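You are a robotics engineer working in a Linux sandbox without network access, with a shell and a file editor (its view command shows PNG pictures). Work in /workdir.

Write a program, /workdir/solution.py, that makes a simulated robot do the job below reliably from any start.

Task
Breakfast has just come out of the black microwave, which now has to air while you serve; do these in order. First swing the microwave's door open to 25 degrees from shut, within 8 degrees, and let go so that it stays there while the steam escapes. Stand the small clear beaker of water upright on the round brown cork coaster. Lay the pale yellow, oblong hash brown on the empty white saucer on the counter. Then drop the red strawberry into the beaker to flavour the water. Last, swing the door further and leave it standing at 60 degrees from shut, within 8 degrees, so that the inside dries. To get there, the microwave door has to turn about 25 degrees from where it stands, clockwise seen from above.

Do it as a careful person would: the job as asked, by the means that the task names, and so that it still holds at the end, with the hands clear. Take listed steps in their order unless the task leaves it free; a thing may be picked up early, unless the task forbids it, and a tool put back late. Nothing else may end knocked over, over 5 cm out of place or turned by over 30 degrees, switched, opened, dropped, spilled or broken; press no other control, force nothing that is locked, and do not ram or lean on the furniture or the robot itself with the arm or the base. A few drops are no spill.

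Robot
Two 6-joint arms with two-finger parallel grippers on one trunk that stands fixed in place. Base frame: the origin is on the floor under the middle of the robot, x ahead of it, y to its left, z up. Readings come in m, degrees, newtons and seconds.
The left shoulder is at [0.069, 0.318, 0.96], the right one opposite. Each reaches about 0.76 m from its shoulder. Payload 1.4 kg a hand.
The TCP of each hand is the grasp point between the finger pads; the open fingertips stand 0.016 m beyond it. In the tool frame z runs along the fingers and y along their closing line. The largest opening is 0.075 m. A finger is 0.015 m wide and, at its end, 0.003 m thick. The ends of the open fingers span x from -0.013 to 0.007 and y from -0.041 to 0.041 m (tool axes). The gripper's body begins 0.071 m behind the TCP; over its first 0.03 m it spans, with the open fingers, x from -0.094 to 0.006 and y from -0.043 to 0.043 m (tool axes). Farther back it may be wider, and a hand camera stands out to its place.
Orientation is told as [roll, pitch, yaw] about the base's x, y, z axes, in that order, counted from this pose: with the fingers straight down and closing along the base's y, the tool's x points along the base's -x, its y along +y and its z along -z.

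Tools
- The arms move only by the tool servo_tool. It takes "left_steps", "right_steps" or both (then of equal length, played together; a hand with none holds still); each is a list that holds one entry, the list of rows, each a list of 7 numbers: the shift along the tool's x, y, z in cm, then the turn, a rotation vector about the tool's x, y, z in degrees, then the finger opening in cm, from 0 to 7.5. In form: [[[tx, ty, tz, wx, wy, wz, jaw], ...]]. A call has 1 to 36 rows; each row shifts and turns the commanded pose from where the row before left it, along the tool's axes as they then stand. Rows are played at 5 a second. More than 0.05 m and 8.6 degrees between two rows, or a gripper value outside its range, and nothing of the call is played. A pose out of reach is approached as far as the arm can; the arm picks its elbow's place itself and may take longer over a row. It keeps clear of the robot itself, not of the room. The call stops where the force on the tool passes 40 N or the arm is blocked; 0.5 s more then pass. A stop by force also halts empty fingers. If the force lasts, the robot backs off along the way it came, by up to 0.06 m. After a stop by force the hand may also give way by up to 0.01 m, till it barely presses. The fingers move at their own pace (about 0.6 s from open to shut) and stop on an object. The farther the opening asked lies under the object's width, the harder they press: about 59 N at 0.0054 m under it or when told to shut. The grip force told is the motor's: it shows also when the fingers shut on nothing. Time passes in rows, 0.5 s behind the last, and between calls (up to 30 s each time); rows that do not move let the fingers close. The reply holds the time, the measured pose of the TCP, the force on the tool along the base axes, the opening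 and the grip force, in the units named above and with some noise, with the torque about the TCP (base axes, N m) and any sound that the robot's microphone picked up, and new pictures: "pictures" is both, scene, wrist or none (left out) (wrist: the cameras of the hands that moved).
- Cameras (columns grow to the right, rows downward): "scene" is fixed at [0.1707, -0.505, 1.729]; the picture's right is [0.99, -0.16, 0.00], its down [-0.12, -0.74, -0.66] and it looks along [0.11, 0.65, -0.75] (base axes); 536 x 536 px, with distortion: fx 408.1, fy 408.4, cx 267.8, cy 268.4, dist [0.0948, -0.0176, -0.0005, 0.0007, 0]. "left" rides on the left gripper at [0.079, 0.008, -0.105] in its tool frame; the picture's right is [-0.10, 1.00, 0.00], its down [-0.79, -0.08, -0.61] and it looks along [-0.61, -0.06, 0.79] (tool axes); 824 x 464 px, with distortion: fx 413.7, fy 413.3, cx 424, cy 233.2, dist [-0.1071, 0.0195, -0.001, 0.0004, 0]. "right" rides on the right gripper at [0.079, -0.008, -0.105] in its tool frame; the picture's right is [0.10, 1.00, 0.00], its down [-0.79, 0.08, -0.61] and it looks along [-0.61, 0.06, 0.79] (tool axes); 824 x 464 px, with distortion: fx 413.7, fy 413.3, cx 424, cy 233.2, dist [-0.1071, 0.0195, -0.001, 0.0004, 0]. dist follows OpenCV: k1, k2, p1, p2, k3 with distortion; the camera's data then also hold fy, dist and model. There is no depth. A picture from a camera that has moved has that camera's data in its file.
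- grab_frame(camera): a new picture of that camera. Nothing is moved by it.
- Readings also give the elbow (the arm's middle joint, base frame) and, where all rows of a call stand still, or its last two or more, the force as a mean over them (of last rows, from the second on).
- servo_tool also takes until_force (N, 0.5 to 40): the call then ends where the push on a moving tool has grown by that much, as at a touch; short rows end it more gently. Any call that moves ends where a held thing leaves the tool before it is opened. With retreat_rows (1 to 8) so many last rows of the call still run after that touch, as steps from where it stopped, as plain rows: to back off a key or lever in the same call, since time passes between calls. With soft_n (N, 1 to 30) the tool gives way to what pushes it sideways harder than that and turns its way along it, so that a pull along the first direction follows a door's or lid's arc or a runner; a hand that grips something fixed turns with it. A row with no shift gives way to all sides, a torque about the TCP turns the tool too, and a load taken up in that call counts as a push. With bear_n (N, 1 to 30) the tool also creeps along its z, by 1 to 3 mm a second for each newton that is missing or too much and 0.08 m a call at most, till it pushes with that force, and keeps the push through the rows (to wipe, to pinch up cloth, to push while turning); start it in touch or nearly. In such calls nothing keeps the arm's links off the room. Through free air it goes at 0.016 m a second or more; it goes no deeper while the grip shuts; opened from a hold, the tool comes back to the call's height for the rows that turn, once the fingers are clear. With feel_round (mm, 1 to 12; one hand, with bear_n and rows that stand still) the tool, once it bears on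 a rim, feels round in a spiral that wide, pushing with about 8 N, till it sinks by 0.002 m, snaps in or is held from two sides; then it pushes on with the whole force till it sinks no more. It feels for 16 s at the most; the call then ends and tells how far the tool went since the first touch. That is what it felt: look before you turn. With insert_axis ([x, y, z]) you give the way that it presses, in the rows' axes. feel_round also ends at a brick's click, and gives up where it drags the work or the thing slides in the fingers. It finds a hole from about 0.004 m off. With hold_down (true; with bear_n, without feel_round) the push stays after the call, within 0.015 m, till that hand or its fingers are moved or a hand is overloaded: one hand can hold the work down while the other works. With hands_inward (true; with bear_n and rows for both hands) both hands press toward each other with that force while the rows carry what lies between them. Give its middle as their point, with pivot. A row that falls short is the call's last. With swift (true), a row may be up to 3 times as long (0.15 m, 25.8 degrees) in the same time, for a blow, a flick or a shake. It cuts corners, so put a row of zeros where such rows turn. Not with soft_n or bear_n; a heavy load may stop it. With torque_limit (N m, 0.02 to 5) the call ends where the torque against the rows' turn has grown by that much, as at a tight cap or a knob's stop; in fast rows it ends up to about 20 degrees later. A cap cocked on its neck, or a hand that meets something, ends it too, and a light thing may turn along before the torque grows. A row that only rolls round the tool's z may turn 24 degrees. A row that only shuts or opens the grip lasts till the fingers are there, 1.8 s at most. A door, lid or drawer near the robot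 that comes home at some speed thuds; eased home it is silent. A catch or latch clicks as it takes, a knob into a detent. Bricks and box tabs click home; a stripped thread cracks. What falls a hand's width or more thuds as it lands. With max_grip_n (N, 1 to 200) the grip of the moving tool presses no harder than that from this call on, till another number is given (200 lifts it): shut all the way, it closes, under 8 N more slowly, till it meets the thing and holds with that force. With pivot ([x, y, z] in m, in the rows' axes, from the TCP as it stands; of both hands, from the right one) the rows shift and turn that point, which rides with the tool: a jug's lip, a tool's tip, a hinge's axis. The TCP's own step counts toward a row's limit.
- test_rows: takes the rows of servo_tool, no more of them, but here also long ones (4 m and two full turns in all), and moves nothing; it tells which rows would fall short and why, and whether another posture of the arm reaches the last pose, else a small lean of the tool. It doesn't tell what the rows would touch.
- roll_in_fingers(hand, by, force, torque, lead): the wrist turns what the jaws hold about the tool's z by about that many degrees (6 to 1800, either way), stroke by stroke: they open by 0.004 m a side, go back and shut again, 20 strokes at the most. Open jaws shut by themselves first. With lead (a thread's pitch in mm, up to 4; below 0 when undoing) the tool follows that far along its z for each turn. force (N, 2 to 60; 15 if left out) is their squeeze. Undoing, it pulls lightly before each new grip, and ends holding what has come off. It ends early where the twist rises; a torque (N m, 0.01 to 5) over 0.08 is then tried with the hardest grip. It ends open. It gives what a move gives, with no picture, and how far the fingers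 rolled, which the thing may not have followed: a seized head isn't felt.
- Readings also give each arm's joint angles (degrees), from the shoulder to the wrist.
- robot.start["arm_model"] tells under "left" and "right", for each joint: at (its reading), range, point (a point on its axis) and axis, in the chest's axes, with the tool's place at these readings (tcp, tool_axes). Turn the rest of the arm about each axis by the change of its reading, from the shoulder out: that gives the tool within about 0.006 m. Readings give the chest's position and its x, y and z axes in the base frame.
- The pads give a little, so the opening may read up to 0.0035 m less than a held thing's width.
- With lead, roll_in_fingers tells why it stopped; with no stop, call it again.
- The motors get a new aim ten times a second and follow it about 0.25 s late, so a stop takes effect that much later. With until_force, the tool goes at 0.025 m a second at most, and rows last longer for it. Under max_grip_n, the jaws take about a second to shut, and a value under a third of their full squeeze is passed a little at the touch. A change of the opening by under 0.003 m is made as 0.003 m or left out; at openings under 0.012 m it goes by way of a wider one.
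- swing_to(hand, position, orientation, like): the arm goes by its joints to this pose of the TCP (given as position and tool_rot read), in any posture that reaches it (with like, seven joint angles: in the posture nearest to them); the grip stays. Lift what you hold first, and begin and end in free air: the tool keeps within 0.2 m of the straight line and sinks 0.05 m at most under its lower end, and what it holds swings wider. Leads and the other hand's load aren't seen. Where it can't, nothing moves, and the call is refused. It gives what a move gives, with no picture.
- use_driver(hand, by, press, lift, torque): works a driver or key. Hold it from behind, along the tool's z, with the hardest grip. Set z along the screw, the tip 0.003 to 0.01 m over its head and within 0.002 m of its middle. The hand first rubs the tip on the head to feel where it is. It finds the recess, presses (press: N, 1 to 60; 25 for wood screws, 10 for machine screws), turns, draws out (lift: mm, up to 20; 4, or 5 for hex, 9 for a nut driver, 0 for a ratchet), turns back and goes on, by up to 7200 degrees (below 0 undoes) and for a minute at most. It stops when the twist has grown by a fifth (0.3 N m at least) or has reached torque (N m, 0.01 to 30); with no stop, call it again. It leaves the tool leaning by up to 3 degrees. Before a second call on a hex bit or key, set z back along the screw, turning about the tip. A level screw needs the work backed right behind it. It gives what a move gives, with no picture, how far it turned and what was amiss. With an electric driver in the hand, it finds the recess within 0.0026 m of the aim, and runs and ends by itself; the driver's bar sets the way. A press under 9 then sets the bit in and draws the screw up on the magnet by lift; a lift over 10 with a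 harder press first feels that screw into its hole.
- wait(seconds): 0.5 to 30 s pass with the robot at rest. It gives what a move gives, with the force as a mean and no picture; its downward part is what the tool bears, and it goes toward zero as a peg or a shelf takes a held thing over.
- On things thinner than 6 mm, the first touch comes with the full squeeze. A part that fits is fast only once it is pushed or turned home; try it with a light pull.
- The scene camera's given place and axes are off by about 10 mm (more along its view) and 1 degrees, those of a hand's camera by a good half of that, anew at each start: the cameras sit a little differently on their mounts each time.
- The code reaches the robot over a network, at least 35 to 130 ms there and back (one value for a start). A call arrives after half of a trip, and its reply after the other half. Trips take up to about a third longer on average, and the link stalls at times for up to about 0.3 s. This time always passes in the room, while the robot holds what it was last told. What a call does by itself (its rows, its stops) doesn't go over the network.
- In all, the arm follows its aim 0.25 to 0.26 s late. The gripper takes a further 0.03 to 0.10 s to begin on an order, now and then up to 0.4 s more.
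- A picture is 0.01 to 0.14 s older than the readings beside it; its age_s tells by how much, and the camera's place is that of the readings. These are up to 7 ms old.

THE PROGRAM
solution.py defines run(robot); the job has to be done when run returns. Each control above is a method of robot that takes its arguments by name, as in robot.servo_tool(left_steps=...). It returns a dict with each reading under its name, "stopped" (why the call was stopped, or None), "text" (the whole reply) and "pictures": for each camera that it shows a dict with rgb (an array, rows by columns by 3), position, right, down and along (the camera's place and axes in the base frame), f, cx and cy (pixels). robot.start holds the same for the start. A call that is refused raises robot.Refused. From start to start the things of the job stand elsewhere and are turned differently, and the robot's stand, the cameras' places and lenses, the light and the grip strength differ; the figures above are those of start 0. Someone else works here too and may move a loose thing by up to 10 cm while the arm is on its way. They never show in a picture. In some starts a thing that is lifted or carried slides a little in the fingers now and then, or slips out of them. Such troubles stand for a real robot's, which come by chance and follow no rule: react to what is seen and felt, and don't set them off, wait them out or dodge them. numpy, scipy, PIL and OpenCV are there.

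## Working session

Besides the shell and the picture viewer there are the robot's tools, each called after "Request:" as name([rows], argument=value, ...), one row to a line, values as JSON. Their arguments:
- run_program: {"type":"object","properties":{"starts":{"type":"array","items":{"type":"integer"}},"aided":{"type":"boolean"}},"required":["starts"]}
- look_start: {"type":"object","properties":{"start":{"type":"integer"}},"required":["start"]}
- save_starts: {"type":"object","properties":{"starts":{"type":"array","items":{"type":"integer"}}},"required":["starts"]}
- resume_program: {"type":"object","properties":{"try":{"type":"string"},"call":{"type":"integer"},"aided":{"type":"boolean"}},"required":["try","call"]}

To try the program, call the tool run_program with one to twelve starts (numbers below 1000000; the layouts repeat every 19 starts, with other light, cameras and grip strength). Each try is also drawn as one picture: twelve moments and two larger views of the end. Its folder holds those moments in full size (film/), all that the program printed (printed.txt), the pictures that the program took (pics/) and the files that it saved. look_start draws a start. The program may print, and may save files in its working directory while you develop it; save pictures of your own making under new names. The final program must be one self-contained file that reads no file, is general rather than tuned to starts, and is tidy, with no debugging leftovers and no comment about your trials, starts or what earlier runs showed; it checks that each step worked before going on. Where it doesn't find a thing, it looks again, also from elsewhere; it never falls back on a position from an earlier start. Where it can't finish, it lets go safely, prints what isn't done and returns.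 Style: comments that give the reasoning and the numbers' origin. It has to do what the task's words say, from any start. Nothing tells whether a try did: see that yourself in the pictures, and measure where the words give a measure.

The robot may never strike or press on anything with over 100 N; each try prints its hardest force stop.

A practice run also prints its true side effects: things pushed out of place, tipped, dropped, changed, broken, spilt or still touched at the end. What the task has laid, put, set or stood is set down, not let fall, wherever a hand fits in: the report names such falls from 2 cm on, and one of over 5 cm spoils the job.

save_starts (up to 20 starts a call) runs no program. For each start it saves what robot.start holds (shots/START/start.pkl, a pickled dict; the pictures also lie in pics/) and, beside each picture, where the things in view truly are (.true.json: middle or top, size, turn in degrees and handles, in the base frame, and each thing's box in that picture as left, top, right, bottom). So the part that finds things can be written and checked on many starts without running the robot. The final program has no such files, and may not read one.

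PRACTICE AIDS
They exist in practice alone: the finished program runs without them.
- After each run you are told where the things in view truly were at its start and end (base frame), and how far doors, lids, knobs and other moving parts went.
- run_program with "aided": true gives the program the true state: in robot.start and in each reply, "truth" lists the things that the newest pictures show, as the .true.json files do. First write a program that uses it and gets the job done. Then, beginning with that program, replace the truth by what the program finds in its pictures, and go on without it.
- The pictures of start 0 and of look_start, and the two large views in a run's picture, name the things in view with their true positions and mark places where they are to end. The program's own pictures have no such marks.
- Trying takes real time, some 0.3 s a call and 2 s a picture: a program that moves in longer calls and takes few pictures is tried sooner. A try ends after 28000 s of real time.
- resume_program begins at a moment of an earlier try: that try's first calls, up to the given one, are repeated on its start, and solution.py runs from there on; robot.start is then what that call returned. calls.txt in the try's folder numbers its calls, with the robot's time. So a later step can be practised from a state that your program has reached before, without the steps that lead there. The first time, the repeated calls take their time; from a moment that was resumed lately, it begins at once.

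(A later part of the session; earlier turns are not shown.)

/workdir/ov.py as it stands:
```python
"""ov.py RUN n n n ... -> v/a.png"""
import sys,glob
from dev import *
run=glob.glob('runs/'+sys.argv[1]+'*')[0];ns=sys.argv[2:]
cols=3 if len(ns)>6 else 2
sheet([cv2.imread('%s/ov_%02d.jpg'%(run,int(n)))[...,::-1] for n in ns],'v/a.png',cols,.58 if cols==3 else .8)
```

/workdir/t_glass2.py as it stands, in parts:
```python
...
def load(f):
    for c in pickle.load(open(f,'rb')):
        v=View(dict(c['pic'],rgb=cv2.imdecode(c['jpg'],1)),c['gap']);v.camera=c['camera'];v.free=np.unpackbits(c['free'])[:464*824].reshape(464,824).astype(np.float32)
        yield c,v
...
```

```bash
cd /workdir && cat src/f_job.py
```

```text
# ---------------------------------------------------------------------------------- job

@dataclass
class Grip:
    """How a thing is taken and where it goes."""
    pinch: tuple  # the point of the tool that comes to lie over the thing's origin,
    height: float  # this high, or as much higher as keeps the fingertips off the counter
    width: float  # the opening on the thing
    opening: float  # the opening on the way to it
    release: float  # and to let it go
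    force: float
    hover: float  # from this far back the fingertips pass over it
    onto: Shape  # what it is put on or in
    rest: float  # the height of its foot over the counter when it is let go
    tips: float  # the least height of the fingertips over that
    above: float  # how much higher it arrives, to clear the rim of its goal
    # The holds to choose from, the best of each first: the hand's heading from the thing's,
    # a skew added to that, tilt, lean, and a shift along the thing.
    turns: tuple
    skews: tuple
    tilts: tuple
    leans: tuple = (0,)
    shifts: tuple = (0,)


TIP_CLEARANCE = 0.003  # of the fingertips over the counter: twice the error left after looking
GRIPS = {
    # Held well above its centre of mass, the beaker hangs upright by itself.
    BEAKER: Grip(pinch=(0, 0, 0), height=0.056, width=0.059, opening=WIDE_OPEN, release=WIDE_OPEN,
                 force=15, hover=0.075, onto=COASTER, rest=COASTER.height, tips=0, above=0.035,
                 turns=tuple(range(0, 360, 12)), skews=(0,), tilts=(30, 20, 10, 40, 48)),
    # Soft food keeps a dent from 7 N on. Both are taken across, where they are widest.
    HASH_BROWN: Grip(pinch=(0, 0, 0.010), height=0.008, width=0.054, opening=0.068, release=0.063,
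                     force=2.2, hover=0.036, onto=SAUCER, rest=IN_SAUCER, tips=0, above=0.025,
                     turns=(0, 180), skews=(0, 8, -8, 16, -16),
                     tilts=(10, 0, 5, 15, 20, 25, 30, 38, 46, -5, -10, -20),
                     leans=(0, 3, -3, 6, -6), shifts=(0, 0.01, -0.01)),
    # Fingertips that open inside the beaker would wedge in it, so they stay above its rim.
    STRAWBERRY: Grip(pinch=(-0.002, 0, 0.006), height=0.0155, width=0.033, opening=0.055, release=0.041,
                     force=1.5, hover=0.045, onto=BEAKER, rest=COASTER.height + BEAKER.height,
                     tips=0.011, above=0.016,
                     turns=(0, 180), skews=(0, 12, -12, 24, -24, 36, -36),
                     tilts=(10, 0, 20, 30, 40, 48, -10), leans=(0, 10, -10, 18, -18)),
}

# Poses (x, y, z, heading, tilt) in front of the counter and 0.2 m above it. From the first
# ones the cameras see the whole worktop and the microwave; at the others an arm waits.
SURVEY = {"left": ((0.24, 0.42, 1.05, 25, 33), (0.25, 0.36, 1.05, 12, 28), (0.25, 0.32, 1.04, 0, 16),
                   (0.28, 0.20, 1.05, -10, 14), (0.28, 0.05, 1.05, -30, 16)),
          "right": ((0.28, -0.15, 1.05, 20, 14), (0.28, 0.0, 1.05, 30, 20), (0.28, -0.02, 1.04, 0, 22))}
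PARKING = {"left": ((0.24, 0.31, 1.04, 0, 18), (0.24, 0.25, 1.05, -15, 18)),
           "right": ((0.24, -0.26, 1.04, 10, 18), (0.24, -0.21, 1.05, 20, 18))}
HANDLE_OPENING, HANDLE_FORCE = 0.042, 40  # the catch may take up to 40 N
HANDLE_RELEASE = 0.027  # a finger that opened farther might nudge the door behind the bar
# From this height the fingers clear the beaker, wherever it may have been put.
SEARCH_HEIGHT = 0.125
AWKWARD = 7  # the cost of a hold that leaves only about 0.007 of room
ATTEMPTS = 8


def listed(poses):
    return [(np.array(pose[:3]), hand_axes(*pose[3:])) for pose in poses]


def tips_above(pose, opening, height):
    """The tool poses, raised if need be to keep the fingertips at this height."""
    corners = block([-0.005, -opening / 2, 0.016], [0.007, opening / 2, 0.016])
    lowest = pose[0][..., 2] + (pose[1][..., 2, :] @ corners.T).min(axis=-1)
    return pose[0] + np.multiply.outer(np.maximum(height - lowest, 0), UP), pose[1]


def cheapest(cost, count):
    """Indices of the count lowest finite costs."""
    order = np.argsort(cost)[:count]
    return order[np.isfinite(cost[order])]


class Job:
    def __init__(self, robot):
        self.world = Map()
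        self.room = Room(self.world)
        self.left, self.right = self.hands = [Hand(robot, name, self.room) for name in ("left", "right")]
        self.left.other, self.right.other = self.right, self.left
        self.tried = []  # the tool poses of the holds begun in the present step

    def repetition(self, poses):
        """A cost that makes a second attempt differ from the first, if another hold is as good."""
        return sum(1.5 * np.exp(-(way_length(tried, poses) / 0.04) ** 2) for tried in self.tried)

    # -------------------------------------------------------------------------- looking

    def look(self, hand, shot=None):
        """Takes a picture and updates the map and the pose of what the hand holds."""
        read, picture, gap = shot or hand.photograph()
        view = hand.view = self.world.open_view(hand.side, read, hand.mount, picture, gap)
        if hand.load:
            self.check_load(hand, view)
        self.world.take_in(view)
        if self.room.clutter and not hand.load and view.matched:
            self.room.clutter.carve(view)
        return view

    def survey(self):
        """Finds the cameras' mounts, the things, the microwave and the clutter."""
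        for hand in self.hands:
            hand.set_jaw(WIDE_OPEN)
            hand.move(raised(hand.pose, max(0.97 - hand.pose[0][2], 0)), step=TRAVEL)
        self.park(self.right)
        views = []
        for hand in self.hands:
            shots = []
            for pose in listed(SURVEY[hand.name]):
                hand.travel([pose])
                shots.append(hand.photograph())
            for pose in listed(PARKING[hand.name]) + listed(SURVEY[hand.name]):
                if hand.find_mount(shots):
                    break
                hand.travel([(pose[0] + [0.04, 0, 0], pose[1])])  # more counter behind the tips
                shots.append(hand.photograph())
            views += [self.look(hand, shot) for shot in shots]
            self.park(hand)
        # The early pictures carve the clutter with what is known of the arms' errors by now.
        self.room.clutter = Clutter(self.world)
        state = self.world.state.copy()
        for slots in self.world.arm_slots.values():
            state[slots[-6:]] = 0
        for view in views:
            view.camera = view.camera_at(state)
            self.room.clutter.carve(view)
        return True

    def park(self, hand):
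        spots = listed(PARKING[hand.name])
        if min(way_length(hand.pose, spot) for spot in spots) > 0.03:
            hand.travel(spots)

    def nearest_hand(self, point):
        return min(self.hands, key=lambda hand: norm((hand.pose[0] - point)[:2]) - 0.5 * hand.side * point[1])

    def viewpoints(self, hand, point, tilts):
        """Reachable poses, the best first, that point the fingers at the point from afar."""
        heading, tilt, distance = grid(range(-100, 101, 20), tilts, (0.13, 0.16, 0.2))
        axes = hand_axes(heading, tilt)
        position = point - distance[:, None] * axes[..., 2]
        cost = hand.strain(position, axes) + 3 * way_length(hand.pose, (position, axes))
        cost += 0.04 * abs(tilt - tilts[0])  # the first tilt shows most, which outweighs the way
        return [(position[index], axes[index]) for index in cheapest(cost, 60)]

    def inspect(self, hand, point, found, tilts=(0, 15, 30), views=3):
        """Looks at the point from different sides till found() holds."""
        self.park(hand.other)
        poses = self.viewpoints(hand, point, tilts)
        for _ in range(views):
            if not poses:
                break
            taken = poses[hand.travel(poses[:6])]
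            self.look(hand)
            if found():
                return True
            poses = [pose for pose in poses if norm(turn_between(pose[1], taken[1])) > 0.55]
        return False

    def find(self, thing):
        """Makes sure that the map holds the thing, searching the worktop if it doesn't."""
        if thing.located:
            return
        for hand in self.hands:
            hand.rise(SEARCH_HEIGHT)
        last = self.world.place(thing.shape)
        if last[:2].any() and self.inspect(self.nearest_hand(last), last, lambda: thing.located):
            return
        for hand in self.hands:
            self.park(hand.other)
            for shift, swing in ((0, 0), (0.04, 12)):  # the fingers hide other parts the second time
                for position, axes in listed(SURVEY[hand.name]):
                    try:
                        hand.travel([(position + [shift, 0, 0], about_z(swing) @ axes)])
                    except Trouble:
                        continue
                    self.look(hand)
                    if thing.located:
                        return
        raise Trouble(f"the {thing.name} is nowhere to be seen")

    # ------------------------------------------------------------------------- the door

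    def handle_poses(self, angle, aside, tilt, height):
        """Tool poses on the handle; aside is 0 when facing the door, 90 from its free edge."""
        hinge, _ = self.world.pose(OVEN)
        heading = self.world.heading(self.world.oven) - angle
        position = hinge + about_z(heading) @ HANDLE_AT + np.multiply.outer(height, UP)
        return position, hand_axes(heading + aside, tilt)

    def door_plans(self, hand, target):
        """Ways to hold the handle from the door's angle to the target, the best first."""
        aside, slide, tilt, height = grid(range(-20, 111, 10), range(-30, 31, 15),
                                          (55, 65, 75, 85), (0.14, 0.17, 0.195))
        # The round bar lets the hand slide about it, but the less the better.
        cost = (slide / 30) ** 2 + ((tilt - 80) / 40) ** 2
        start = self.world.door_angle
        if start < 5:  # the catch is pulled open best from straight in front
            cost += (aside / 50) ** 2
        cost += self.repetition(self.handle_poses(np.full(len(cost), start), aside, tilt, height))
        for share, back in ((0, 0), (1, 0), (0.5, 0), (0, 0.06), (1, 0.05)):
            live = np.isfinite(cost)
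            angle = start + share * (target - start)
            poses = self.handle_poses(np.full(live.sum(), angle), (aside + share * slide)[live],
                                      tilt[live], height[live])
            cost[live] += 0.4 * hand.strain(*backed_off(poses, back), gap=HANDLE_OPENING,
                                            without=[HANDLE], door_angles=angle)
        return [(aside[i], slide[i], tilt[i], height[i]) for i in cheapest(cost, 8)]

    def see_door(self, hand):
        oven = self.world.oven
        self.find(oven)
        if not oven.fresh:
            position, axes = self.world.pose(HANDLE)
            if not self.inspect(hand, position + axes @ HANDLE_AT + 0.14 * UP,
                                lambda: oven.fresh, tilts=(60, 45, 75)):
                self.world.doubt_door(self.world.door_angle, 15)
                raise Trouble("the door's handle is not where it should be")

    def pull_door(self, hand, target):
        world = self.world
        plans = self.door_plans(hand, target)
        if not plans:  # no one hold lasts all the way; the next attempt goes on from half way
            target = (world.door_angle + target) / 2
            plans = self.door_plans(hand, target)
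        self.park(hand.other)
        hand.set_jaw(WIDE_OPEN, max_grip_n=HANDLE_FORCE)
        aside, slide, tilt, height = plans[hand.travel(
            [backed_off(self.handle_poses(world.door_angle, plan[0], *plan[2:]), 0.06) for plan in plans])]
        self.tried.append(self.handle_poses(world.door_angle, aside, tilt, height))
        self.look(hand)
        if not world.oven.fresh:
            # While it is shut, the oven can be searched for afresh.
            world.oven.known = world.door_doubt() > 0
            hand.move(backed_off(hand.pose, 0.05))
            raise Trouble("the door's handle is not in front of the hand")
        hand.set_jaw(HANDLE_OPENING)
        start = world.door_angle
        on_handle = self.handle_poses(start, aside, tilt, height)
        hand.move(backed_off(on_handle, 0.025))
        hand.settle(0.002)
        try:
            hand.move(on_handle, until_force=TOUCH_FORCE)
            hand.set_jaw(0)
            if not 0.008 < hand.gap < 0.02:
                raise Trouble("the fingers missed the door's handle")
            shares = np.linspace(0, 1, int(abs(target - start) / 1.2) + 3)
            shares = 0.5 - 0.5 * np.cos(np.pi * shares)
            arc = self.handle_poses(start + shares * (target - start), aside + shares * slide,
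                                    np.full(len(shares), tilt), np.full(len(shares), height))
            hand.play(*world.read_pose(hand.side, *arc))
        finally:
            # The door stands where the hand is now, unless the bar slipped out on the way.
            hinge, axes = world.pose(OVEN)
            reach = (hand.pose[0] - hinge) @ axes
            angle = np.degrees(np.arctan2(-reach[0], -reach[1]) - np.arctan2(-HANDLE_AT[0], -HANDLE_AT[1]))
            world.doubt_door(max(angle, 0), 2 if hand.gap > 0.008 else 15)
            hand.set_jaw(HANDLE_RELEASE if hand.jaw == 0 else hand.jaw)
            hand.move(backed_off(hand.pose, 0.05))
            hand.set_jaw(WIDE_OPEN)
        self.look(hand)

    def swing_door(self, target):
        """One attempt; True once the door is seen to stand within 4 of the 8 degrees allowed."""
        hand = self.left
        self.find(self.world.oven)
        if abs(self.world.door_angle - target) > 4:
            self.pull_door(hand, target)
        self.see_door(hand)
        return abs(self.world.door_angle - target) <= 4

    # ------------------------------------------------------------------ the loose things

    def grasp_poses(self, shape, turns, skews, tilts, leans, shifts):
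        grip = GRIPS[shape]
        place, turned = self.world.pose(shape)
        axes = hand_axes(heading_of(turned) + turns + skews, tilts, leans)
        position = place + np.multiply.outer(shifts, turned[:, 0]) + grip.height * UP - axes @ grip.pinch
        return tips_above((position, axes), grip.opening, place[2] + TIP_CLEARANCE)

    def load_after(self, shape, plan, pose):
        """How the thing lies in fingers that shut at the pose: centred and square to them."""
        turns, _, tilts, _, _ = plan
        position = (self.world.place(shape) - pose[0]) @ pose[1] * [1, 0, 1]
        return shape, position, hand_axes(turns, tilts).T

    def goal_of(self, shape):
        """Where the thing's foot is to be when it is let go."""
        grip = GRIPS[shape]
        return self.world.place(grip.onto) * [1, 1, 0] + (self.world.level + grip.rest) * UP
< truncated lines 294-355 >
...      return sorted(plans, key=lambda plan: plan[0])

    def choose_holds(self, shape):
        """The hand that is to take the thing, and its best holds."""
        thing, place = self.world.things[shape], self.world.place(shape)
        for hand in self.hands:  # the plans count on the idle arm being out of the way
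            if hand.pose[0][1] * hand.side < 0.2:
                self.park(hand)
        plans = self.grasp_plans(shape)

        def easy():
            plans[:] = self.grasp_plans(shape) if thing.known else []
            return not thing.known or plans and plans[0][0] < AWKWARD

        # Pictures from above carve away what only seems to be in the way.
        if not plans or plans[0][0] > AWKWARD and not self.tried:
            self.inspect(self.nearest_hand(place), place, easy)
        if not plans:
            thing.known = thing.fresh  # what doesn't show from nearby is searched for anew
            raise Trouble(f"no hand can take the {shape.name} where it was")
        taker = plans[0][1]
        return taker, [hold for _, hand, hold in plans if hand is taker][:6]

    def under(self, point):
        """The things that the point lies on or in."""
        return [thing.shape for thing in self.world.standing()
                if point[2] > self.world.level + 0.002
                and norm((point - self.world.place(thing.shape))[:2]) < thing.shape.radius]

    def pick_up(self, shape):
        """Takes the thing and returns the hand; looks twice on the way, for it may be moved."""
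        world, grip, thing = self.world, GRIPS[shape], self.world.things[shape]
        hand, plans = self.choose_holds(shape)
        self.park(hand.other)
        holds = [self.grasp_poses(shape, *plan) for plan in plans]
        try:
            plan = plans[hand.travel([backed_off(hold, grip.hover) for hold in holds])]
        except Trouble:
            self.tried += holds
            raise
        hand.set_jaw(grip.opening, max_grip_n=NO_GRIP_LIMIT)
        planned = grasp = self.grasp_poses(shape, *plan)
        self.tried.append(grasp)
        try:
            for back, allowed in ((grip.hover / 2, 0.012), (0, 0.005), (0, 0.004)):
                self.look(hand)
                if not (thing.fresh if allowed > 0.004 else thing.known):
                    thing.known = False
                    raise Trouble(f"the {shape.name} is not in front of the hand")
                planned, grasp = grasp, self.grasp_poses(shape, *plan)
                if norm(grasp[0] - planned[0]) > allowed or norm(turn_between(grasp[1], planned[1])) > 0.2:
                    raise Trouble(f"the {shape.name} has been moved")
                goal = backed_off(grasp, back)
                hand.move(goal, until_force=TOUCH_FORCE)
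                hand.settle()
            load = self.load_after(shape, plan, hand.pose)
            if shape is BEAKER:
                hand.grasp_firmly(grip.force)
            else:
                hand.grasp_gently(grip.width, grip.force)
            if not grip.width - 0.009 < hand.gap < grip.width + 0.012:
                raise Trouble(f"the fingers did not close on the {shape.name}")
        except Trouble as trouble:
            if isinstance(trouble, Blocked):  # holds like this one are the last to be tried again
                self.tried += [grasp] * 4
            hand.set_jaw(grip.opening)
            depth = (planned[0] - hand.pose[0]) @ hand.pose[1][:, 2]
            hand.move(backed_off(hand.pose, max(grip.hover - depth, 0)))
            hand.set_jaw(WIDE_OPEN)
            raise
        hand.load = load
        thing.held = thing.handled = True
        return hand

    def check_load(self, hand, view):
        """Measures how the load lies in the fingers, and hides it from the map."""
        shape, position, axes = hand.load
        tcp, tool = hand.pose
        if shape is BEAKER:
            position, axes = hanging_beaker(view, tcp, tool, position, axes)
        else:
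            position, axes = hanging_food(view, tcp, tool, *hand.load)
        hand.load = shape, position, axes
        outline = view.cover(shape.points @ (tool @ axes).T + tcp + tool @ position)
        view.free = view.free * (1 - cv2.dilate(outline, np.ones((7, 7))))

    def holds(self, hand):
        return hand.gap > GRIPS[hand.load[0]].width - 0.012

    def look_with_load(self, hand):
        if self.holds(hand):
            self.look(hand)
        if not self.holds(hand):
            raise Trouble(f"the {hand.load[0].name} slipped out of the fingers")

    def unload(self, hand, spread):
        """Enters the load in the map where it is now, or under there."""
        shape, position, axes = hand.load
        tcp, tool = hand.pose
        thing, place = self.world.things[shape], tcp + tool @ position
        self.world.put(thing, place, heading_of(tool @ axes), spread)
        thing.lift, thing.fresh, hand.load = self.world.lift_at(shape, place), False, None

    def let_go(self, hand, release):
        """Lowers the load to the release pose, opens and draws back."""
        shape = hand.load[0]
        grip = GRIPS[shape]
        hand.move(raised(release, 0.008))
        hand.settle()
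        # 3 mm too low, which the soft joints take up, so that it rests before it is let go.
        # But pushed up in the pads, the hash brown would make the fingers shut further.
        hand.move(raised(release, 0.002 if shape is HASH_BROWN else -0.003), step=0.004)
        self.unload(hand, 0.008)
        hand.set_jaw(grip.release)
        hand.sag = np.zeros(6)
        hand.move(backed_off(release, grip.hover))
        hand.set_jaw(WIDE_OPEN)
        if hand.gap < WIDE_OPEN - 0.005:  # the fingers are wedged in the beaker: put it back
            hand.move(raised(release, -0.003), step=0.004)
            hand.set_jaw(0.015, max_grip_n=NO_GRIP_LIMIT)
            hand.move(raised(release, grip.hover))
            hand.set_jaw(WIDE_OPEN)

    def carry(self, hand, goal):
        """Brings the load over the goal and looks; returns the cost of the release planned."""
        turns, pitches, cost = self.release_plans(hand, hand.load, goal, hand.pose[1])
        plans, above = cheapest(cost, 6), GRIPS[hand.load[0]].above
        taken = hand.travel([raised(self.release_poses(hand.load, goal, turns[index], pitches[index]), above)
                             for index in plans])
        hand.settle(0.003)
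        self.look_with_load(hand)
        return cost[plans[taken]]

    def release_below(self, hand, goal, planned):
        """The release pose straight under the hand; None if the last look has shifted it
        away from there, or so that it leaves much less room than was planned."""
        turns, pitches, cost = self.release_plans(hand, hand.load, goal, hand.pose[1])
        positions, axes = self.release_poses(hand.load, goal, turns, pitches)
        index = np.argmin(norm(turn_between(axes, hand.pose[1])))
        way = positions[index] - hand.pose[0]
        if norm(way[:2]) < 0.012 and way[2] < -0.008 and cost[index] < planned + 2:
            return positions[index], axes[index]
        return None

    def look_around(self, hand, thing):
        """Looks for the thing past the load, which is kept level, from where it shows best."""
        (tcp, tool), place = hand.pose, self.world.place(thing.shape)
        steps = np.linspace(-0.12, 0.12, 9)
        *shift, swing = grid(steps, steps, (0.02, 0.05), (0, 25, -25))
        poses = position, axes = tcp + np.stack(shift, axis=-1), about_z(swing) @ tool
        cost = hand.strain(*poses) + 15 * way_length(hand.pose, poses)
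        cost += 30 * np.maximum(place[0] - position[:, 0], 0)  # toward the counter's edge
        # Its surroundings count too, for it may have been moved.
        for weight, points in ((8, self.world.points(thing.shape)), (6, place + ring(0.09, 0))):
            pixels = hand.view.project((points - position[:, None]) @ axes, hand.mount)
            cost -= weight * hand.view.sample(hand.view.free, pixels).mean(axis=1)
        for _ in range(4):
            best = cheapest(cost, 6)
            taken = best[hand.travel([(position[index], axes[index]) for index in best])]
            self.look_with_load(hand)
            if thing.fresh:
                return
            cost[way_length((position[taken], axes[taken]), poses) < 0.08] = np.inf
        raise Trouble(f"the {thing.name} is not to be seen past the {hand.load[0].name}")

    def lift(self, hand):
        hand.move(raised(hand.pose, max(GRIPS[hand.load[0]].above, 0.025)))
        hand.settle(0.004, allowed=2 * MOVE_ERROR)  # the joints give under the new weight
        self.look_with_load(hand)

    def set_down(self, hand):
        """Carries the load to its goal, makes sure that this is still there, and lets go."""
        shape = hand.load[0]
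        onto = self.world.things[GRIPS[shape].onto]
        just_seen = False  # from beside it, for the load may hide it from straight above
        for _ in range(5):
            try:
                if onto.known:
                    planned = self.carry(hand, self.goal_of(shape))
                if not (onto.fresh or onto.known and just_seen):
                    self.look_around(hand, onto)
                    just_seen = True
                elif release := self.release_below(hand, self.goal_of(shape), planned):
                    return self.let_go(hand, release)
            except Blocked:  # the load may have slid down and touched early
                if not hand.load:
                    return
                self.tried.append(hand.pose)
                self.look_with_load(hand)
        raise Trouble(f"the {onto.name} is not under the hand")

    def put_aside(self, hand, origin):
        """Sets the load down on a free spot of the counter near where it was taken from."""
        world, shape = self.world, hand.load[0]
        x, y = grid(np.arange(0.055, 0.22, 0.025), np.arange(-0.2, 0.3, 0.025))  # x from the counter's edge
        spots = np.stack([world.place(OVEN)[0] + COUNTER_BOX[0][0] + x, y, world.level + 0 * x], axis=-1)
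        spots = spots[self.room.distance(spots + 0.003 * UP, [], world.door_angle)[0] > shape.radius + 0.02]
        spots = np.array([origin, *spots])
        cost = [self.release_plans(hand, hand.load, spot, hand.pose[1])[2].min() for spot in spots]
        for spot in spots[cheapest(cost + 10 * norm(spots - origin), 6)]:
            try:
                for _ in range(2):
                    if release := self.release_below(hand, spot, self.carry(hand, spot)):
                        return self.let_go(hand, release)
            except Trouble:
                if not hand.load or not self.holds(hand):
                    return

    def recover(self, hand, origin):
        """After trouble with a load: empties the hand and looks where the thing is now."""
        thing = self.world.things[hand.load[0]]
        hand.set_jaw(0)  # shuts on nothing if the load is gone
        if self.holds(hand):
            self.put_aside(hand, origin)
        if hand.load and not self.holds(hand):
            self.unload(hand, 0.02)
            hand.rise(SEARCH_HEIGHT)
            hand.set_jaw(WIDE_OPEN)
        if not hand.load:
            self.confirm(hand, thing)

    def confirm(self, hand, thing):
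        """Looks at a thing that has left the fingers till it is seen, wherever that is."""
        place = self.world.place(thing.shape)
        if thing.shape is STRAWBERRY:  # it lies in the beaker, or else has to be found anew
            thing.known = False

        def found():
            return thing.fresh or thing.held

        self.look(hand)
        if not found() and not self.inspect(hand, place, found):
            thing.known = False

    def at_goal(self, shape):
        world, thing = self.world, self.world.things[shape]
        if shape is STRAWBERRY:
            return thing.held
        # The beaker's foot is wholly on the coaster up to 0.021 from the middle.
        return thing.known and norm((world.place(shape) - self.goal_of(shape))[:2]) < 0.018

    def serve(self, shape):
        """One attempt; True once the thing is seen at its goal."""
        for thing in self.world.things.values():
            self.find(thing)
        if self.at_goal(shape):
            return True
        origin, regrasp = self.world.place(shape), self.regrasp_cost(shape)
        hand = self.pick_up(shape)
        try:
            self.lift(hand)
            if self.release_plans(hand, hand.load, self.goal_of(shape), hand.pose[1])[2].min() > regrasp:
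                raise Trouble(f"this hold leaves too little room, so the {shape.name} is taken anew")
            self.set_down(hand)
        except Trouble:
            if hand.load:
                self.recover(hand, origin)
            raise
        self.confirm(hand, self.world.things[shape])
        return self.at_goal(shape)

    # ------------------------------------------------------------------------ the whole

    def put_back(self):
        """Serves again what has since been seen away from its goal."""
        return all(self.serve(shape) for shape in (BEAKER, HASH_BROWN)
                   if self.world.things[shape].known and not self.at_goal(shape))

    def attempt(self, step):
        self.tried = []
        for _ in range(ATTEMPTS):
            try:
                if step():
                    return True
            except Trouble as trouble:
                print("Trouble:", trouble)
                if any(hand.load for hand in self.hands):
                    return False
        return False

    def finish(self):
        """Leaves the hands open and clear of everything."""
        for hand in self.hands:
            try:
                if hand.load:  # no planned way was left, so it is lowered till it rests
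                    tcp, tool = hand.pose
                    foot = (tcp + tool @ hand.load[1])[2] - self.world.level
                    try:
                        hand.move(raised(hand.pose, -foot), step=0.004, until_force=TOUCH_FORCE)
                    finally:
                        self.unload(hand, 0.02)
                        hand.set_jaw(WIDE_OPEN)
                hand.rise(SEARCH_HEIGHT)
            except Trouble as trouble:
                print("Trouble:", trouble)


def run(robot):
    job = Job(robot)
    steps = [("the look round", job.survey),
             ("the door at 25 degrees", lambda: job.swing_door(25)),
             ("the beaker on the coaster", lambda: job.serve(BEAKER)),
             ("the hash brown on the saucer", lambda: job.serve(HASH_BROWN)),
             ("the strawberry in the beaker", lambda: job.put_back() and job.serve(STRAWBERRY)),
             ("the door at 60 degrees", lambda: job.put_back() and job.swing_door(60))]
    try:
        while steps and job.attempt(steps[0][1]):
            steps.pop(0)
    finally:
        job.finish()
        if steps:
            print("Not done:", ", ".join(name for name, _ in steps))
```

```bash
cd /workdir && python ov.py 034_start9516 3 24 27 30 && grep -n "LOOK\|!!\|>>\|JAW" runs/034_start9516/log.txt | sed -n 38,90p | cut -c1-200
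```

```text
131:LOOK 24 l lev 0.8575 door 26.9 beak v0.7 s0.71 f0.4 x1| hash v0.9 s0.93 f1.0 x0| stra v0.7 s0.91 f0.7 x0|  
136:LOOK 25 l lev 0.8576 door 26.9 hash v1.0 s0.88 f1.0 x3| beak v0.5 s1.00 f0.3 x1|  
141:LOOK 26 l lev 0.8576 door 26.9 hash v1.0 s0.88 f1.0 x1|  
146:LOOK 27 l lev 0.8576 door 26.9 hash v1.0 s0.89 f1.0 x1|  
184:JAW 0.068 left true [0.4049 0.1785 0.8819] h-6 t30 lean-6 z-level 0.0243
188:!! pick_up the fingers did not close on the hash brown
189:>> pick_up hash brown
195:LOOK 28 l lev 0.8576 door 26.9 hash v1.0 s0.89 f1.0 x1| beak v0.5 s1.00 f0.3 x1|  
201:LOOK 29 l lev 0.8576 door 26.9 hash v1.0 s0.92 f1.0 x1|  
205:LOOK 30 l lev 0.8576 door 26.8 hash v1.0 s0.89 f1.0 x0|  
241:JAW 0.068 left true [0.4064 0.1799 0.8813] h-6 t31 lean-6 z-level 0.0237
245:!! pick_up the fingers did not close on the hash brown
246:>> pick_up hash brown
252:LOOK 31 l lev 0.8581 door 27.0 sauc v0.2 s0.93 f1.1 x14| hash v1.0 s0.92 f1.0 x5| beak v0.5 s0.79 f0.5 x2|  
259:LOOK 32 l lev 0.8581 door 27.1 hash v1.0 s0.91 f1.0 x3| beak v0.4 s0.96 f0.2 x1|  
264:LOOK 33 l lev 0.8581 door 27.1 hash v1.0 s0.87 f1.0 x1|  
304:JAW 0.068 left true [0.396  0.1792 0.8771] h-7 t20 lean-3 z-level 0.0190
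308:!! pick_up the fingers did not close on the hash brown
309:>> pick_up hash brown
315:LOOK 34 l lev 0.8581 door 27.1 sauc v0.2 s0.93 f1.2 x1| beak v0.5 s0.79 f0.5 x1| hash v0.9 s0.91 f1.0 x0|  
319:!! pick_up the hash brown has been moved
320:>> pick_up hash brown
326:LOOK 35 l lev 0.8581 door 27.1 hash v1.0 s0.88 f1.0 x8| beak v0.4 s0.96 f-0.0 x3|  
334:LOOK 36 l lev 0.8581 door 27.1 hash v1.0 s0.91 f1.0 x1|  
339:LOOK 37 l lev 0.8581 door 27.1 hash v1.0 s0.89 f1.0 x1|  
381:JAW 0.068 left true [0.4124 0.1913 0.8796] h-18 t30 lean-3 z-level 0.0216
385:!! pick_up the fingers did not close on the hash brown
386:>> pick_up hash brown
392:LOOK 38 l lev 0.8581 door 27.1 beak v0.4 s0.96 f0.1 x0| hash v1.0 s0.88 f1.0 x0|  
396:!! pick_up the hash brown has been moved
397:>> pick_up hash brown
403:LOOK 39 l lev 0.8580 door 27.1 hash v1.0 s0.92 f1.0 x2| stra v0.5 s1.00 f0.6 x0|  
408:LOOK 40 l lev 0.8580 door 27.1 hash v1.0 s0.89 f1.0 x0| stra v0.4 s0.92 f0.5 x0|  
412:LOOK 41 l lev 0.8580 door 27.1 hash v1.0 s0.88 f1.0 x2|  
451:JAW 0.068 left true [0.4222 0.1702 0.8772] h-15 t5 lean3 z-level 0.0192
455:!! pick_up the fingers did not close on the hash brown
456:>> pick_up hash brown
462:LOOK 42 l lev 0.8581 door 27.1 stra v0.7 s0.82 f0.6 x3| beak v0.4 s0.96 f0.3 x0| hash v0.8 s0.96 f1.0 x0|  
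466:!! pick_up the hash brown has been moved
```

View /workdir/v/a.png

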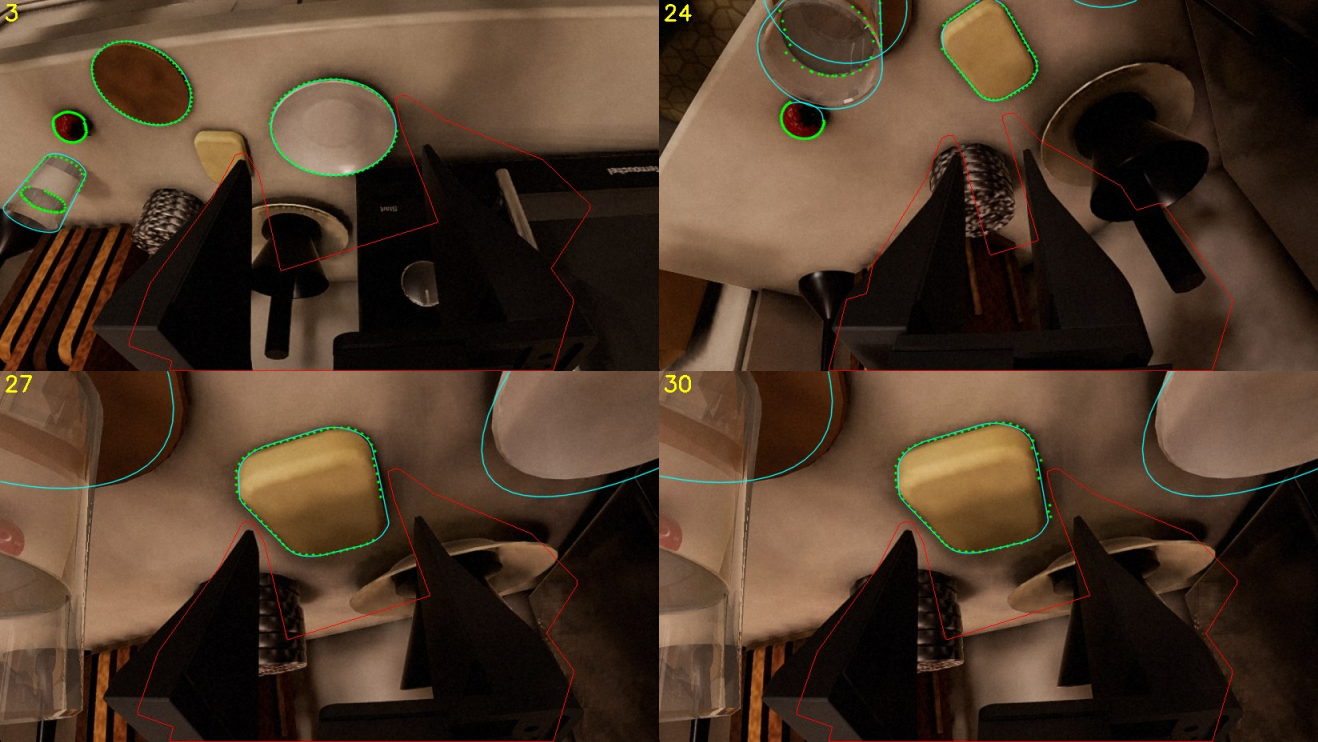

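```bash
cd /workdir && grep -n "def \|^class " src/b_vision.py && sed -n '/^class View/,/^class Sighting/p' src/b_vision.py | head -230
```

```text
7:def ring(radius, height, count=48):
12:def rounded_oblong(length, width, corner, height):
17:def berry_shape():
26:def block(low, high):
30:def ramp(value, zero, one):
34:def cork_colour(light, red, blue):
38:def potato_colour(light, red, blue):
42:def berry_colour(light, red, blue):
49:def china_colour(light, red, blue, typical=0.085):
56:def water_colour(light, red, blue):
60:def steel_colour(light, red, blue):
64:def black_colour(light, red, blue):
68:class Shape:
74:    def __init__(self, name, points, colour, rough, headings=(0,), seen=None):
136:class View:
142:    def __init__(self, picture, gap, side=0, camera_at=None):
152:    def project(self, points, camera=None):
165:    def depth(self, points):
168:    def steepness(self, point):
174:    def sample(image, pixels):
179:    def cover(self, points, camera=None):
185:    def mask_hand(self, mount):
192:    def take_colours(self, counter_points, usual):
212:    def score(self, shape):
217:    def fingertips(self, mount):
255:class Sighting:
264:    def __init__(self, view, shape, position, axes, spread, hidden=0, frame=np.eye(3),
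276:        def pose(change):
281:        def misfit(change):
298:    def residuals(self, position, axes, camera=None):
305:    def outline(self, points, count):
322:    def find_edges(self, search):
332:        def drop_in(image, weights):  # five lines side by side average the grain away
359:    def convincing(self, visible, support):
365:def upright_frame(tool):
371:def hanging_food(view, tcp, tool, shape, position, axes):
389:def edge_directions(view):
397:def glass_merit(view, directions, feet, axes, count=32):
425:def best_guess(merit, guesses, spread):
436:def standing_beaker(view, places):
448:def hanging_beaker(view, tcp, tool, position, axes):
459:    def merit(guesses):
475:def likely_places(view, shape, level):
488:    def mean_over(region):
507:def bar_merit(view, hinges, axes):
525:def front_merit(view, hinges):
527:    def blackness(x, y, z):  # from -0.5 to 0.5, and 0 where nothing is seen
class View:
    """One picture of a hand camera.

    camera is its estimated true (position, axes); camera_at gives these for a filter state.
    """

    def __init__(self, picture, gap, side=0, camera_at=None):
        self.picture, self.gap, self.side, self.camera_at = picture, gap, side, camera_at
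        self.matched = False  # whether an outline in it has corrected the camera's place
        self.rgb = np.asarray(picture["rgb"])
        self.size = np.array(self.rgb.shape[1::-1])
        self.camera = None
        self.free = None  # 1 where the hand is not in the way
        self.channels = None
        self.scores = {}

    def project(self, points, camera=None):
        position, axes = camera or self.camera
        local = (points - position) @ axes
        x, y = np.moveaxis(local[..., :2] / np.maximum(local[..., 2:], 0.005), -1, 0)
        k1, k2, p1, p2, _ = self.picture["dist"]
        r2 = np.minimum(x * x + y * y, 2.0)  # the lens's polynomial holds inside the picture only
        radial = 1 + k1 * r2 + k2 * r2 * r2
        x, y = (x * radial + 2 * p1 * x * y + p2 * (r2 + 2 * np.minimum(x * x, 2.0)),
                y * radial + 2 * p2 * x * y + p1 * (r2 + 2 * np.minimum(y * y, 2.0)))
        pixels = np.stack([self.picture["f"] * x + self.picture["cx"],
                           self.picture["fy"] * y + self.picture["cy"]], axis=-1)
        return np.clip(pixels, -5000, 5000)

    def depth(self, points):
        return (points - self.camera[0]) @ self.camera[1][:, 2]

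    def steepness(self, point):
        """The angle at which the camera looks down on the point."""
        sight = self.camera[0] - point
        return np.degrees(np.arcsin(sight[..., 2] / norm(sight)))

    @staticmethod
    def sample(image, pixels):
        """The image's values at the pixels, 0 outside of it."""
        flat = pixels.reshape(-1, pixels.shape[-2], 2).astype(np.float32)
        return cv2.remap(image, flat, None, cv2.INTER_LINEAR).reshape(pixels.shape[:-1])

    def cover(self, points, camera=None):
        """Mask of the convex hull of the points."""
        mask = np.zeros(self.rgb.shape[:2], np.uint8)
        corners = cv2.convexHull(self.project(points, camera).astype(np.float32))
        return cv2.fillConvexPoly(mask, np.round(corners).astype(np.int32), 1)

    def mask_hand(self, mount):
        hand = self.cover(RAIL, mount)
        for piece in FINGER_PIECES:
            for side in (-1, 1):
                hand |= self.cover((piece + [0, self.gap / 2, 0]) * [1, side, 1], mount)
        self.free = 1 - cv2.dilate(hand, np.ones((7, 7))).astype(np.float32)

    def take_colours(self, counter_points, usual):
        """Sets the channels relative to the counter, and returns the counter's colour.

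        usual is that colour in this camera's first, wide view, or None for that view itself.
        """
        logs = np.log(cv2.GaussianBlur(np.float32(self.rgb), (0, 0), 1.1) + 8)  # 8 keeps dark grain quiet
        pixels = self.project(counter_points)
        inside = (self.sample(self.free, pixels) > 0.99) & (self.depth(counter_points) > 0.03)
        columns, rows = pixels[inside].astype(int).T
        seen = logs[rows, columns]
        seen = seen[seen[:, 1] > np.log(70)]  # leave out the black things
        if usual is None:
            usual = np.median(logs, axis=(0, 1))
        else:  # and a thing that has been moved there: shade changes the hue by less than this
            seen = seen[np.ptp(seen - usual, axis=1) < 0.17]
        reference = np.median(seen, axis=0) if len(seen) > 60 else usual
        red, green, blue = np.moveaxis(logs - reference, -1, 0).astype(np.float32)
        self.channels = (np.ascontiguousarray(green), red - green, blue - green)
        return reference

    def score(self, shape):
        if shape.colour not in self.scores:
            self.scores[shape.colour] = shape.colour(*self.channels).astype(np.float32)
        return self.scores[shape.colour]

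    def fingertips(self, mount):
        """Pixels of the two open fingers' tips, or None if they don't stand out."""
        grey = cv2.GaussianBlur(np.float32(self.rgb.max(axis=2)), (0, 0), 0.8)
        dark_or_not = np.log(np.clip(grey, 50, 110))
        down, right = np.mgrid[-10:31, -30:31]
        tips = []
        for side in (-1, 1):
            # A wedge with a steep inner and a slanted outer edge, and a brighter band around it.
            out = side * right
            wedge = (down >= 1) & (out > -2 - 0.25 * down) & (out < 2 + 0.6 * down)
            band = (((down <= -2) & (abs(right) < 12))
                    | ((down >= 0) & (abs(out + 10.5 + 0.4 * down) < 3.5))
                    | ((down >= 0) & (abs(out - 12 - 0.9 * down) < 4)))
            kernel = (band / band.sum() - wedge / wedge.sum()).astype(np.float32)
            match = cv2.filter2D(dark_or_not, -1, kernel, anchor=(30, 10))
            # The mount is off by 5 mm (15 px) on average; search four times as far.
            expected = self.project((FINGERTIP + [0, self.gap / 2, 0]) * [1, side, 1], mount)
            left, top = expected.astype(int) - 65
            _, best, _, (u, v) = cv2.minMaxLoc(match[top:top + 130, left:left + 130])
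            if best < 0.55:  # a black tip before the bright counter gives 0.7 to 0.8
                return None
            u, v = u + left, v + top
            patch = grey[v - 12:v + 14, u - 14:u + 15]
            edge = (np.percentile(patch, 8) + np.median(patch[:6, 6:-6])) / 2
            fine = cv2.resize(patch, None, fx=8, fy=8, interpolation=cv2.INTER_CUBIC) < edge
            labels = ndimage.label(fine)[0]
            rows, columns = np.nonzero(labels == labels[8 * 20, 8 * (14 + side)])
            column = columns[rows < rows.min() + 20].mean()
            tips.append([u - 14.5 + (column + 0.5) / 8, v - 12.5 + (rows.min() + 0.5) / 8])
        return np.array(tips)


# Weights of the samples (half a pixel apart) on one side of an edge, the farthest first.
# The second set answers only weakly to the soft edge of a shadow.
STEP_WEIGHTS = np.array([1, 2, 3, 4, 4, 3, 2, 1]) / 20
SHARP_WEIGHTS = np.array([-3, -3, -2, 0, 3, 6, 9, 9]) / 19


class Sighting:
```

```bash
cd /workdir && cat snap.py && cat src/z_dev.py | head -120
```

```text
"""restore the map before a logged look and redo the look with the present code"""
import sys,glob,types
from dev import *
from prog import *
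import prog
NAME={'cork coaster':COASTER,'side saucer':SAUCER,'hash brown':HASH_BROWN,'strawberry':STRAWBERRY,'water beaker':BEAKER}
SH={s.name:s for s in LOOSE_THINGS}
_c={}
def snaps(run):
    if run not in _c:
        _c.clear();_c[run]=pickle.load(open((sorted(glob.glob('runs/'+run)) or sorted(glob.glob('runs/'+run+'*')))[0]+'/log.pkl','rb'))
    return _c[run]
def restore(run,n):
    st,L,S=snaps(run);s=S[n-1];job=Job(types.SimpleNamespace(start=st));m=job.world
    m.state=s['state'].copy();m.covariance=s['cov'].copy();m.looked_from=dict(s['looked']);m.counter_colour=dict(s['colour'])
    for t in [*m.things.values(),m.oven]: vars(t).update(s['things'][t.name])
    h=job.left if s['side']==1 else job.right;h.mount=s['mount'];h.load=s['load'] and (SH[s['load'][0]],*s['load'][1:])
    read,pic,gap=s['shot'];pic=dict(pic);pic['rgb']=cv2.imdecode(np.frombuffer(pic['rgb'],np.uint8),1);h.read=read;h.gap=gap
    return job,h,(read,pic,gap),s['truth']
def redo(run,n):
    job,h,shot,T=restore(run,n);v=job.look(h,shot);return job,h,v,T
def g(a,k=150,o=60): return np.clip(a*k+o,0,255).astype('uint8')
def desc(v): return ' '.join('%s v%.1f s%.2f f%.1f x%.0f|'%(s.shape.name[:4],s.visible,s.support,s.filled,s.surprise) for s in v.sightings)
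def dots(v,ss,im=None):
    im=np.array(v.picture['rgb']).copy() if im is None else np.dstack([im]*3)
    for s in ss:
        for part in s.shape.parts: cv2.polylines(im,[(cv2.convexHull(v.project(part@s.axes.T+s.position).astype(np.float32))*16).astype(np.int32)],True,(0,255,255),1,cv2.LINE_AA,4)
        for e in getattr(s,'edges',[]): cv2.circle(im,tuple(int(x) for x in e*16),24,(0,255,0),-1,cv2.LINE_AA,4)
    return im
def held_err(job,h,T):
    sh,p,A=h.load;n=[k for k in NAME if NAME[k] is sh][0]
    return ((np.array(T[n]['centre'])-h.pose[0]-h.pose[1]@(p+A@(sh.points.min(0)+sh.points.max(0))/2))*1000).round()
def replay(run,upto,survey=8):
    """the job with its clutter after look upto (map taken from the log's snapshots)"""
    S=snaps(run)[2];views=[];job=None
    for n in range(1,upto+1):
        j,h,shot,T=restore(run,n)
        if job is not None and job.room.clutter: j.room.clutter=job.room.clutter;j.room.clutter.world=j.world
        job=j;v=job.look(h,shot);views.append(v)
        if n==survey:
            w=job.world;job.room.clutter=Clutter(w);state=w.state.copy()
            for slots in w.arm_slots.values(): state[slots[-6:]]=0
            for u in views:
                # views refer to their own map
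                u.camera=u.camera_at(state);job.room.clutter.carve(u)
    h.other.read=listed(PARKING[h.other.name])[0]
    return job,h,v,T
# ------------------------------------------------------------ development logging (not final)
import pickle, time, traceback
np.set_printoptions(precision=4, suppress=True, linewidth=200)
_LOG = []; _SNAP = []; _F = None; _T = {}; _N = [0]; _JOB = []
_NAME = {'cork coaster': COASTER, 'side saucer': SAUCER, 'hash brown': HASH_BROWN, 'strawberry': STRAWBERRY, 'water beaker': BEAKER}
def _log(*a):
    print(*a, file=_F, flush=True)
def _pic(c): return dict(c, rgb=cv2.imencode('.png', np.array(c['rgb']))[1].tobytes())
def _pack(r): return dict(r, pictures={k: _pic(c) for k, c in (r.get('pictures') or {}).items()})
class _Proxy:
    def __init__(s, r): s.r = r; s.start = r.start; s.Refused = r.Refused; s.n = 0; s.note(r.start)
    def note(s, r):
        for t in r.get('truth') or []: _T[t['name']] = t
    def servo_tool(s, **kw):
        h = 'left' if 'left_steps' in kw else 'right'; rows = np.array(kw[h + '_steps'][0])
        r = s.r.servo_tool(**kw); s.n += 1; s.note(r); _LOG.append((kw, _pack(r)))
        extra = [l for l in r['text'].split('\n') if 'reach' in l or not l.startswith(('left', 'right', 'time', 'chest', 'truth'))]
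        hand = [x for x in _JOB[0].hands if x.name == h][0]
        p = np.array(r[h + '_position'])
        _log(' #%d t%.1f %s n%d jaw%.1f' % (s.n, r['time'], h[0], len(rows), rows[-1, 6]), p, 'err', ((p - hand.wanted[0]) * 1000).round(1), '%.1f' % np.degrees(norm(turn_between(hand.wanted[1], Rotation.from_euler('xyz', r[h + '_tool_rot'], degrees=True).as_matrix() @ FINGERS_DOWN))), 'F', r[h + '_force'], 'gap', r[h + '_finger_gap'], r[h + '_grip_force'],
             {k: v for k, v in kw.items() if 'steps' not in k and k != 'pictures'} or '', r['stopped'] or '', ' / '.join(extra)[:200])
        return r
def _draw(view, m, held):
    im = np.array(view.picture['rgb']).copy()
    for sh in [t.shape for t in m.standing()] + ([HANDLE, DOOR] if m.oven.known else []):
        P = m.points(sh)
        if view.depth(P).min() > .02: cv2.polylines(im, [(cv2.convexHull(view.project(P).astype(np.float32)) * 16).astype(np.int32)], True, (0, 255, 255), 1, cv2.LINE_AA, 4)
    for s in view.sightings + held:
        for e in getattr(s, 'edges', []): cv2.circle(im, tuple(int(x) for x in e * 16), 20, (255, 0, 255) if s in held else (0, 255, 0), -1, cv2.LINE_AA, 4)
    cv2.drawContours(im, cv2.findContours((view.free < .5).astype('uint8'), cv2.RETR_LIST, cv2.CHAIN_APPROX_SIMPLE)[0], -1, (255, 0, 0), 1)
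    cv2.putText(im, str(_N[0]), (5, 25), 0, .9, (255, 255, 0), 2)
    cv2.imwrite('ov_%02d.jpg' % _N[0], im[..., ::-1], [1, 88])
_look = Job.look
def _look2(self, hand, shot=None):
    m = self.world; shot = shot or hand.photograph()
    _SNAP.append(dict(state=m.state.copy(), cov=m.covariance.copy(), things={t.name: {k: v for k, v in vars(t).items() if k != 'shape'} for t in [*m.things.values(), m.oven]}, looked=dict(m.looked_from), colour=dict(m.counter_colour),
                      side=hand.side, mount=hand.mount, load=hand.load and (hand.load[0].name, *hand.load[1:]), shot=(shot[0], _pic(shot[1]), shot[2]), truth=dict(_T)))
    view = _look(self, hand, shot); _N[0] += 1
    held = [view.held] if hasattr(view, 'held') else []
    _draw(view, m, held)
    err = {sh: ((m.place(sh)[:2] - _T[n]['centre'][:2] - (about_z(_T[n]['yaw'])[:2, 0] * .0046 if sh is STRAWBERRY else 0)) * 1000).round().astype(int).tolist() for n, sh in _NAME.items() if n in _T}
    _log('LOOK', _N[0], hand.name[0], 'lev %.4f door %.1f' % (m.level, m.door_angle), ' '.join('%s v%.1f s%.2f f%.1f x%.0f%s|' % (s.shape.name[:4], s.visible, s.support, s.filled, s.surprise, err.get(s.shape, '')) for s in view.sightings),
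         'LOST ' + str([t.name for t in m.things.values() if not t.known]) if not all(t.known for t in m.things.values()) else '',
         'HELD %s %s rot %s %s' % (hand.load[0].name, (hand.load[1] * 1000).round(1), np.degrees(turn_between(np.eye(3), hand.pose[1] @ hand.load[2])).round(), 'v%.1f s%.2f true %s' % (held[0].visible, held[0].support, [((np.array(_T[n]['centre']) - hand.pose[0] - hand.pose[1] @ (hand.load[1] + hand.load[2] @ (sh.points.min(0) + sh.points.max(0)) / 2)) * 1000).round() for n, sh in _NAME.items() if sh is hand.load[0] and n in _T])) if hand.load else '')
    view.sightings = []; view.__dict__.pop('held', None)
    return view
Job.look = _look2
def _wrap(cls, name, show=lambda a: ''):
    f = getattr(cls, name)
    def g(self, *a, **k):
        _log('>>', name, show(a))
        try: return f(self, *a, **k)
        except Trouble as t: _log('!!', name, t); raise
    setattr(cls, name, g)
for _n in ('pull_door', 'set_down', 'let_go', 'inspect', 'see_door', 'look_around', 'put_aside', 'recover', 'confirm'): _wrap(Job, _n)
_wrap(Job, 'pick_up', lambda a: a[0].name)
_ib = Map.in_beaker
def _ib2(self, view):
    r = _ib(self, view); _log('RED %.3f' % view.redness); return r
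Map.in_beaker = _ib2
_sj = Hand.set_jaw
def _sj2(self, o, **k):
    if o == 0 or self.jaw == 0:
        p, R = self.pose; y = R[:, 1]
        _log('JAW', o, self.name, 'true', p, 'h%.0f t%.0f lean%.0f' % (np.degrees(np.arctan2(-y[0], y[1])), np.degrees(np.arccos(-R[2, 2])), np.degrees(np.arcsin(y[2]))), 'z-level %.4f' % (p[2] - self.world.level))
    return _sj(self, o, **k)
Hand.set_jaw = _sj2
_init = Job.__init__
def _init2(self, robot):
    _init(self, robot); _JOB[:] = [self]
Job.__init__ = _init2
_run = run
def run(robot):
    global _F
    _F = open('log.txt', 'w'); _LOG.clear(); _SNAP.clear(); _N[0] = 0; _T.clear(); t0 = time.time()
    try: _run(_Proxy(robot))
    except Exception:
        _log(traceback.format_exc()); print('CRASH', traceback.format_exc()[-300:])
    finally:
        pickle.dump((_pack(robot.start), _LOG, _SNAP), open('log.pkl', 'wb')); _log('END %.0fs' % (time.time() - t0)); _F.close()
_st = Hand.settle
def _st2(self, *a, **k):
    o = norm(self.read[0] - self.wanted[0])
    try: _st(self, *a, **k)
    finally: _log('SETTLE %.1f %.1f' % (o * 1000, norm(self.read[0] - self.wanted[0]) * 1000), 'load' if self.load else '')
Hand.settle = _st2
_gp = Job.grasp_plans
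def _gp2(self, shape):
    p = _gp(self, shape); _log('PLAN', shape.name, *(('%.1f' % p[0][0], p[0][1].name, p[0][2]) if p else ('NONE',))); return p
Job.grasp_plans = _gp2
```

```bash
cd /workdir && cat > tmp_a.py <<'E'
from snap import *
import os
out={}
for d in sorted(glob.glob('runs/0[2-3]*_start*')):
    if not os.path.exists(d+'/log.pkl') or int(d[5:8])<22: continue
    try: st,L,S=pickle.load(open(d+'/log.pkl','rb'))
    except Exception as e: print(d,e);continue
    for side in (1,-1):
        shots=[]
        for s in S:
            if s['side']==side and not s['load'] and s['shot'][2]>0.073: shots.append(s['shot'])
            elif shots and s['side']!=side: break
        if not shots: continue
        m=[s['mount'] for s in S if s['side']==side][0]
        out[d[5:],side]=(shots,m)
pickle.dump(out,open('exp/tipshots.pkl','wb'))
print(len(out))
E
time python tmp_a.py; ls -la exp/tipshots.pkl; grep -n "FINGERTIP\|FINGER_PIECES\|^RAIL" -A1 src/*.py | head -40
```

```text
120
-rw-r--r-- 1 agent agent 264213821 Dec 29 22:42 exp/tipshots.pkl
src/b_vision.py:124:FINGERTIP = np.array([0.007, 0.0015, 0.016])
src/b_vision.py-125-# The finger as its camera sees it, in two convex pieces (tool axes, y from the inner face),
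--
src/b_vision.py:127:FINGER_PIECES = (
src/b_vision.py-128-    np.array([[0.007, 0, 0.016], [0.007, 0.003, 0.016], [-0.006, 0, 0.016], [-0.006, 0.003, 0.016],
--
src/b_vision.py:133:RAIL = block([-0.03, -0.045, -0.09], [0.007, 0.045, -0.061])
src/b_vision.py-134-
--
src/b_vision.py:187:        for piece in FINGER_PIECES:
src/b_vision.py-188-            for side in (-1, 1):
--
src/b_vision.py:233:            expected = self.project((FINGERTIP + [0, self.gap / 2, 0]) * [1, side, 1], mount)
src/b_vision.py-234-            left, top = expected.astype(int) - 65
--
src/e_hand.py:200:        tips = (FINGERTIP + [0, gap / 2, 0]) * [[1, -1, 1], [1, 1, 1]]
src/e_hand.py-201-        view = View(picture, gap)
real	0m2.637s
user	0m0.867s
sys	0m1.550s
```

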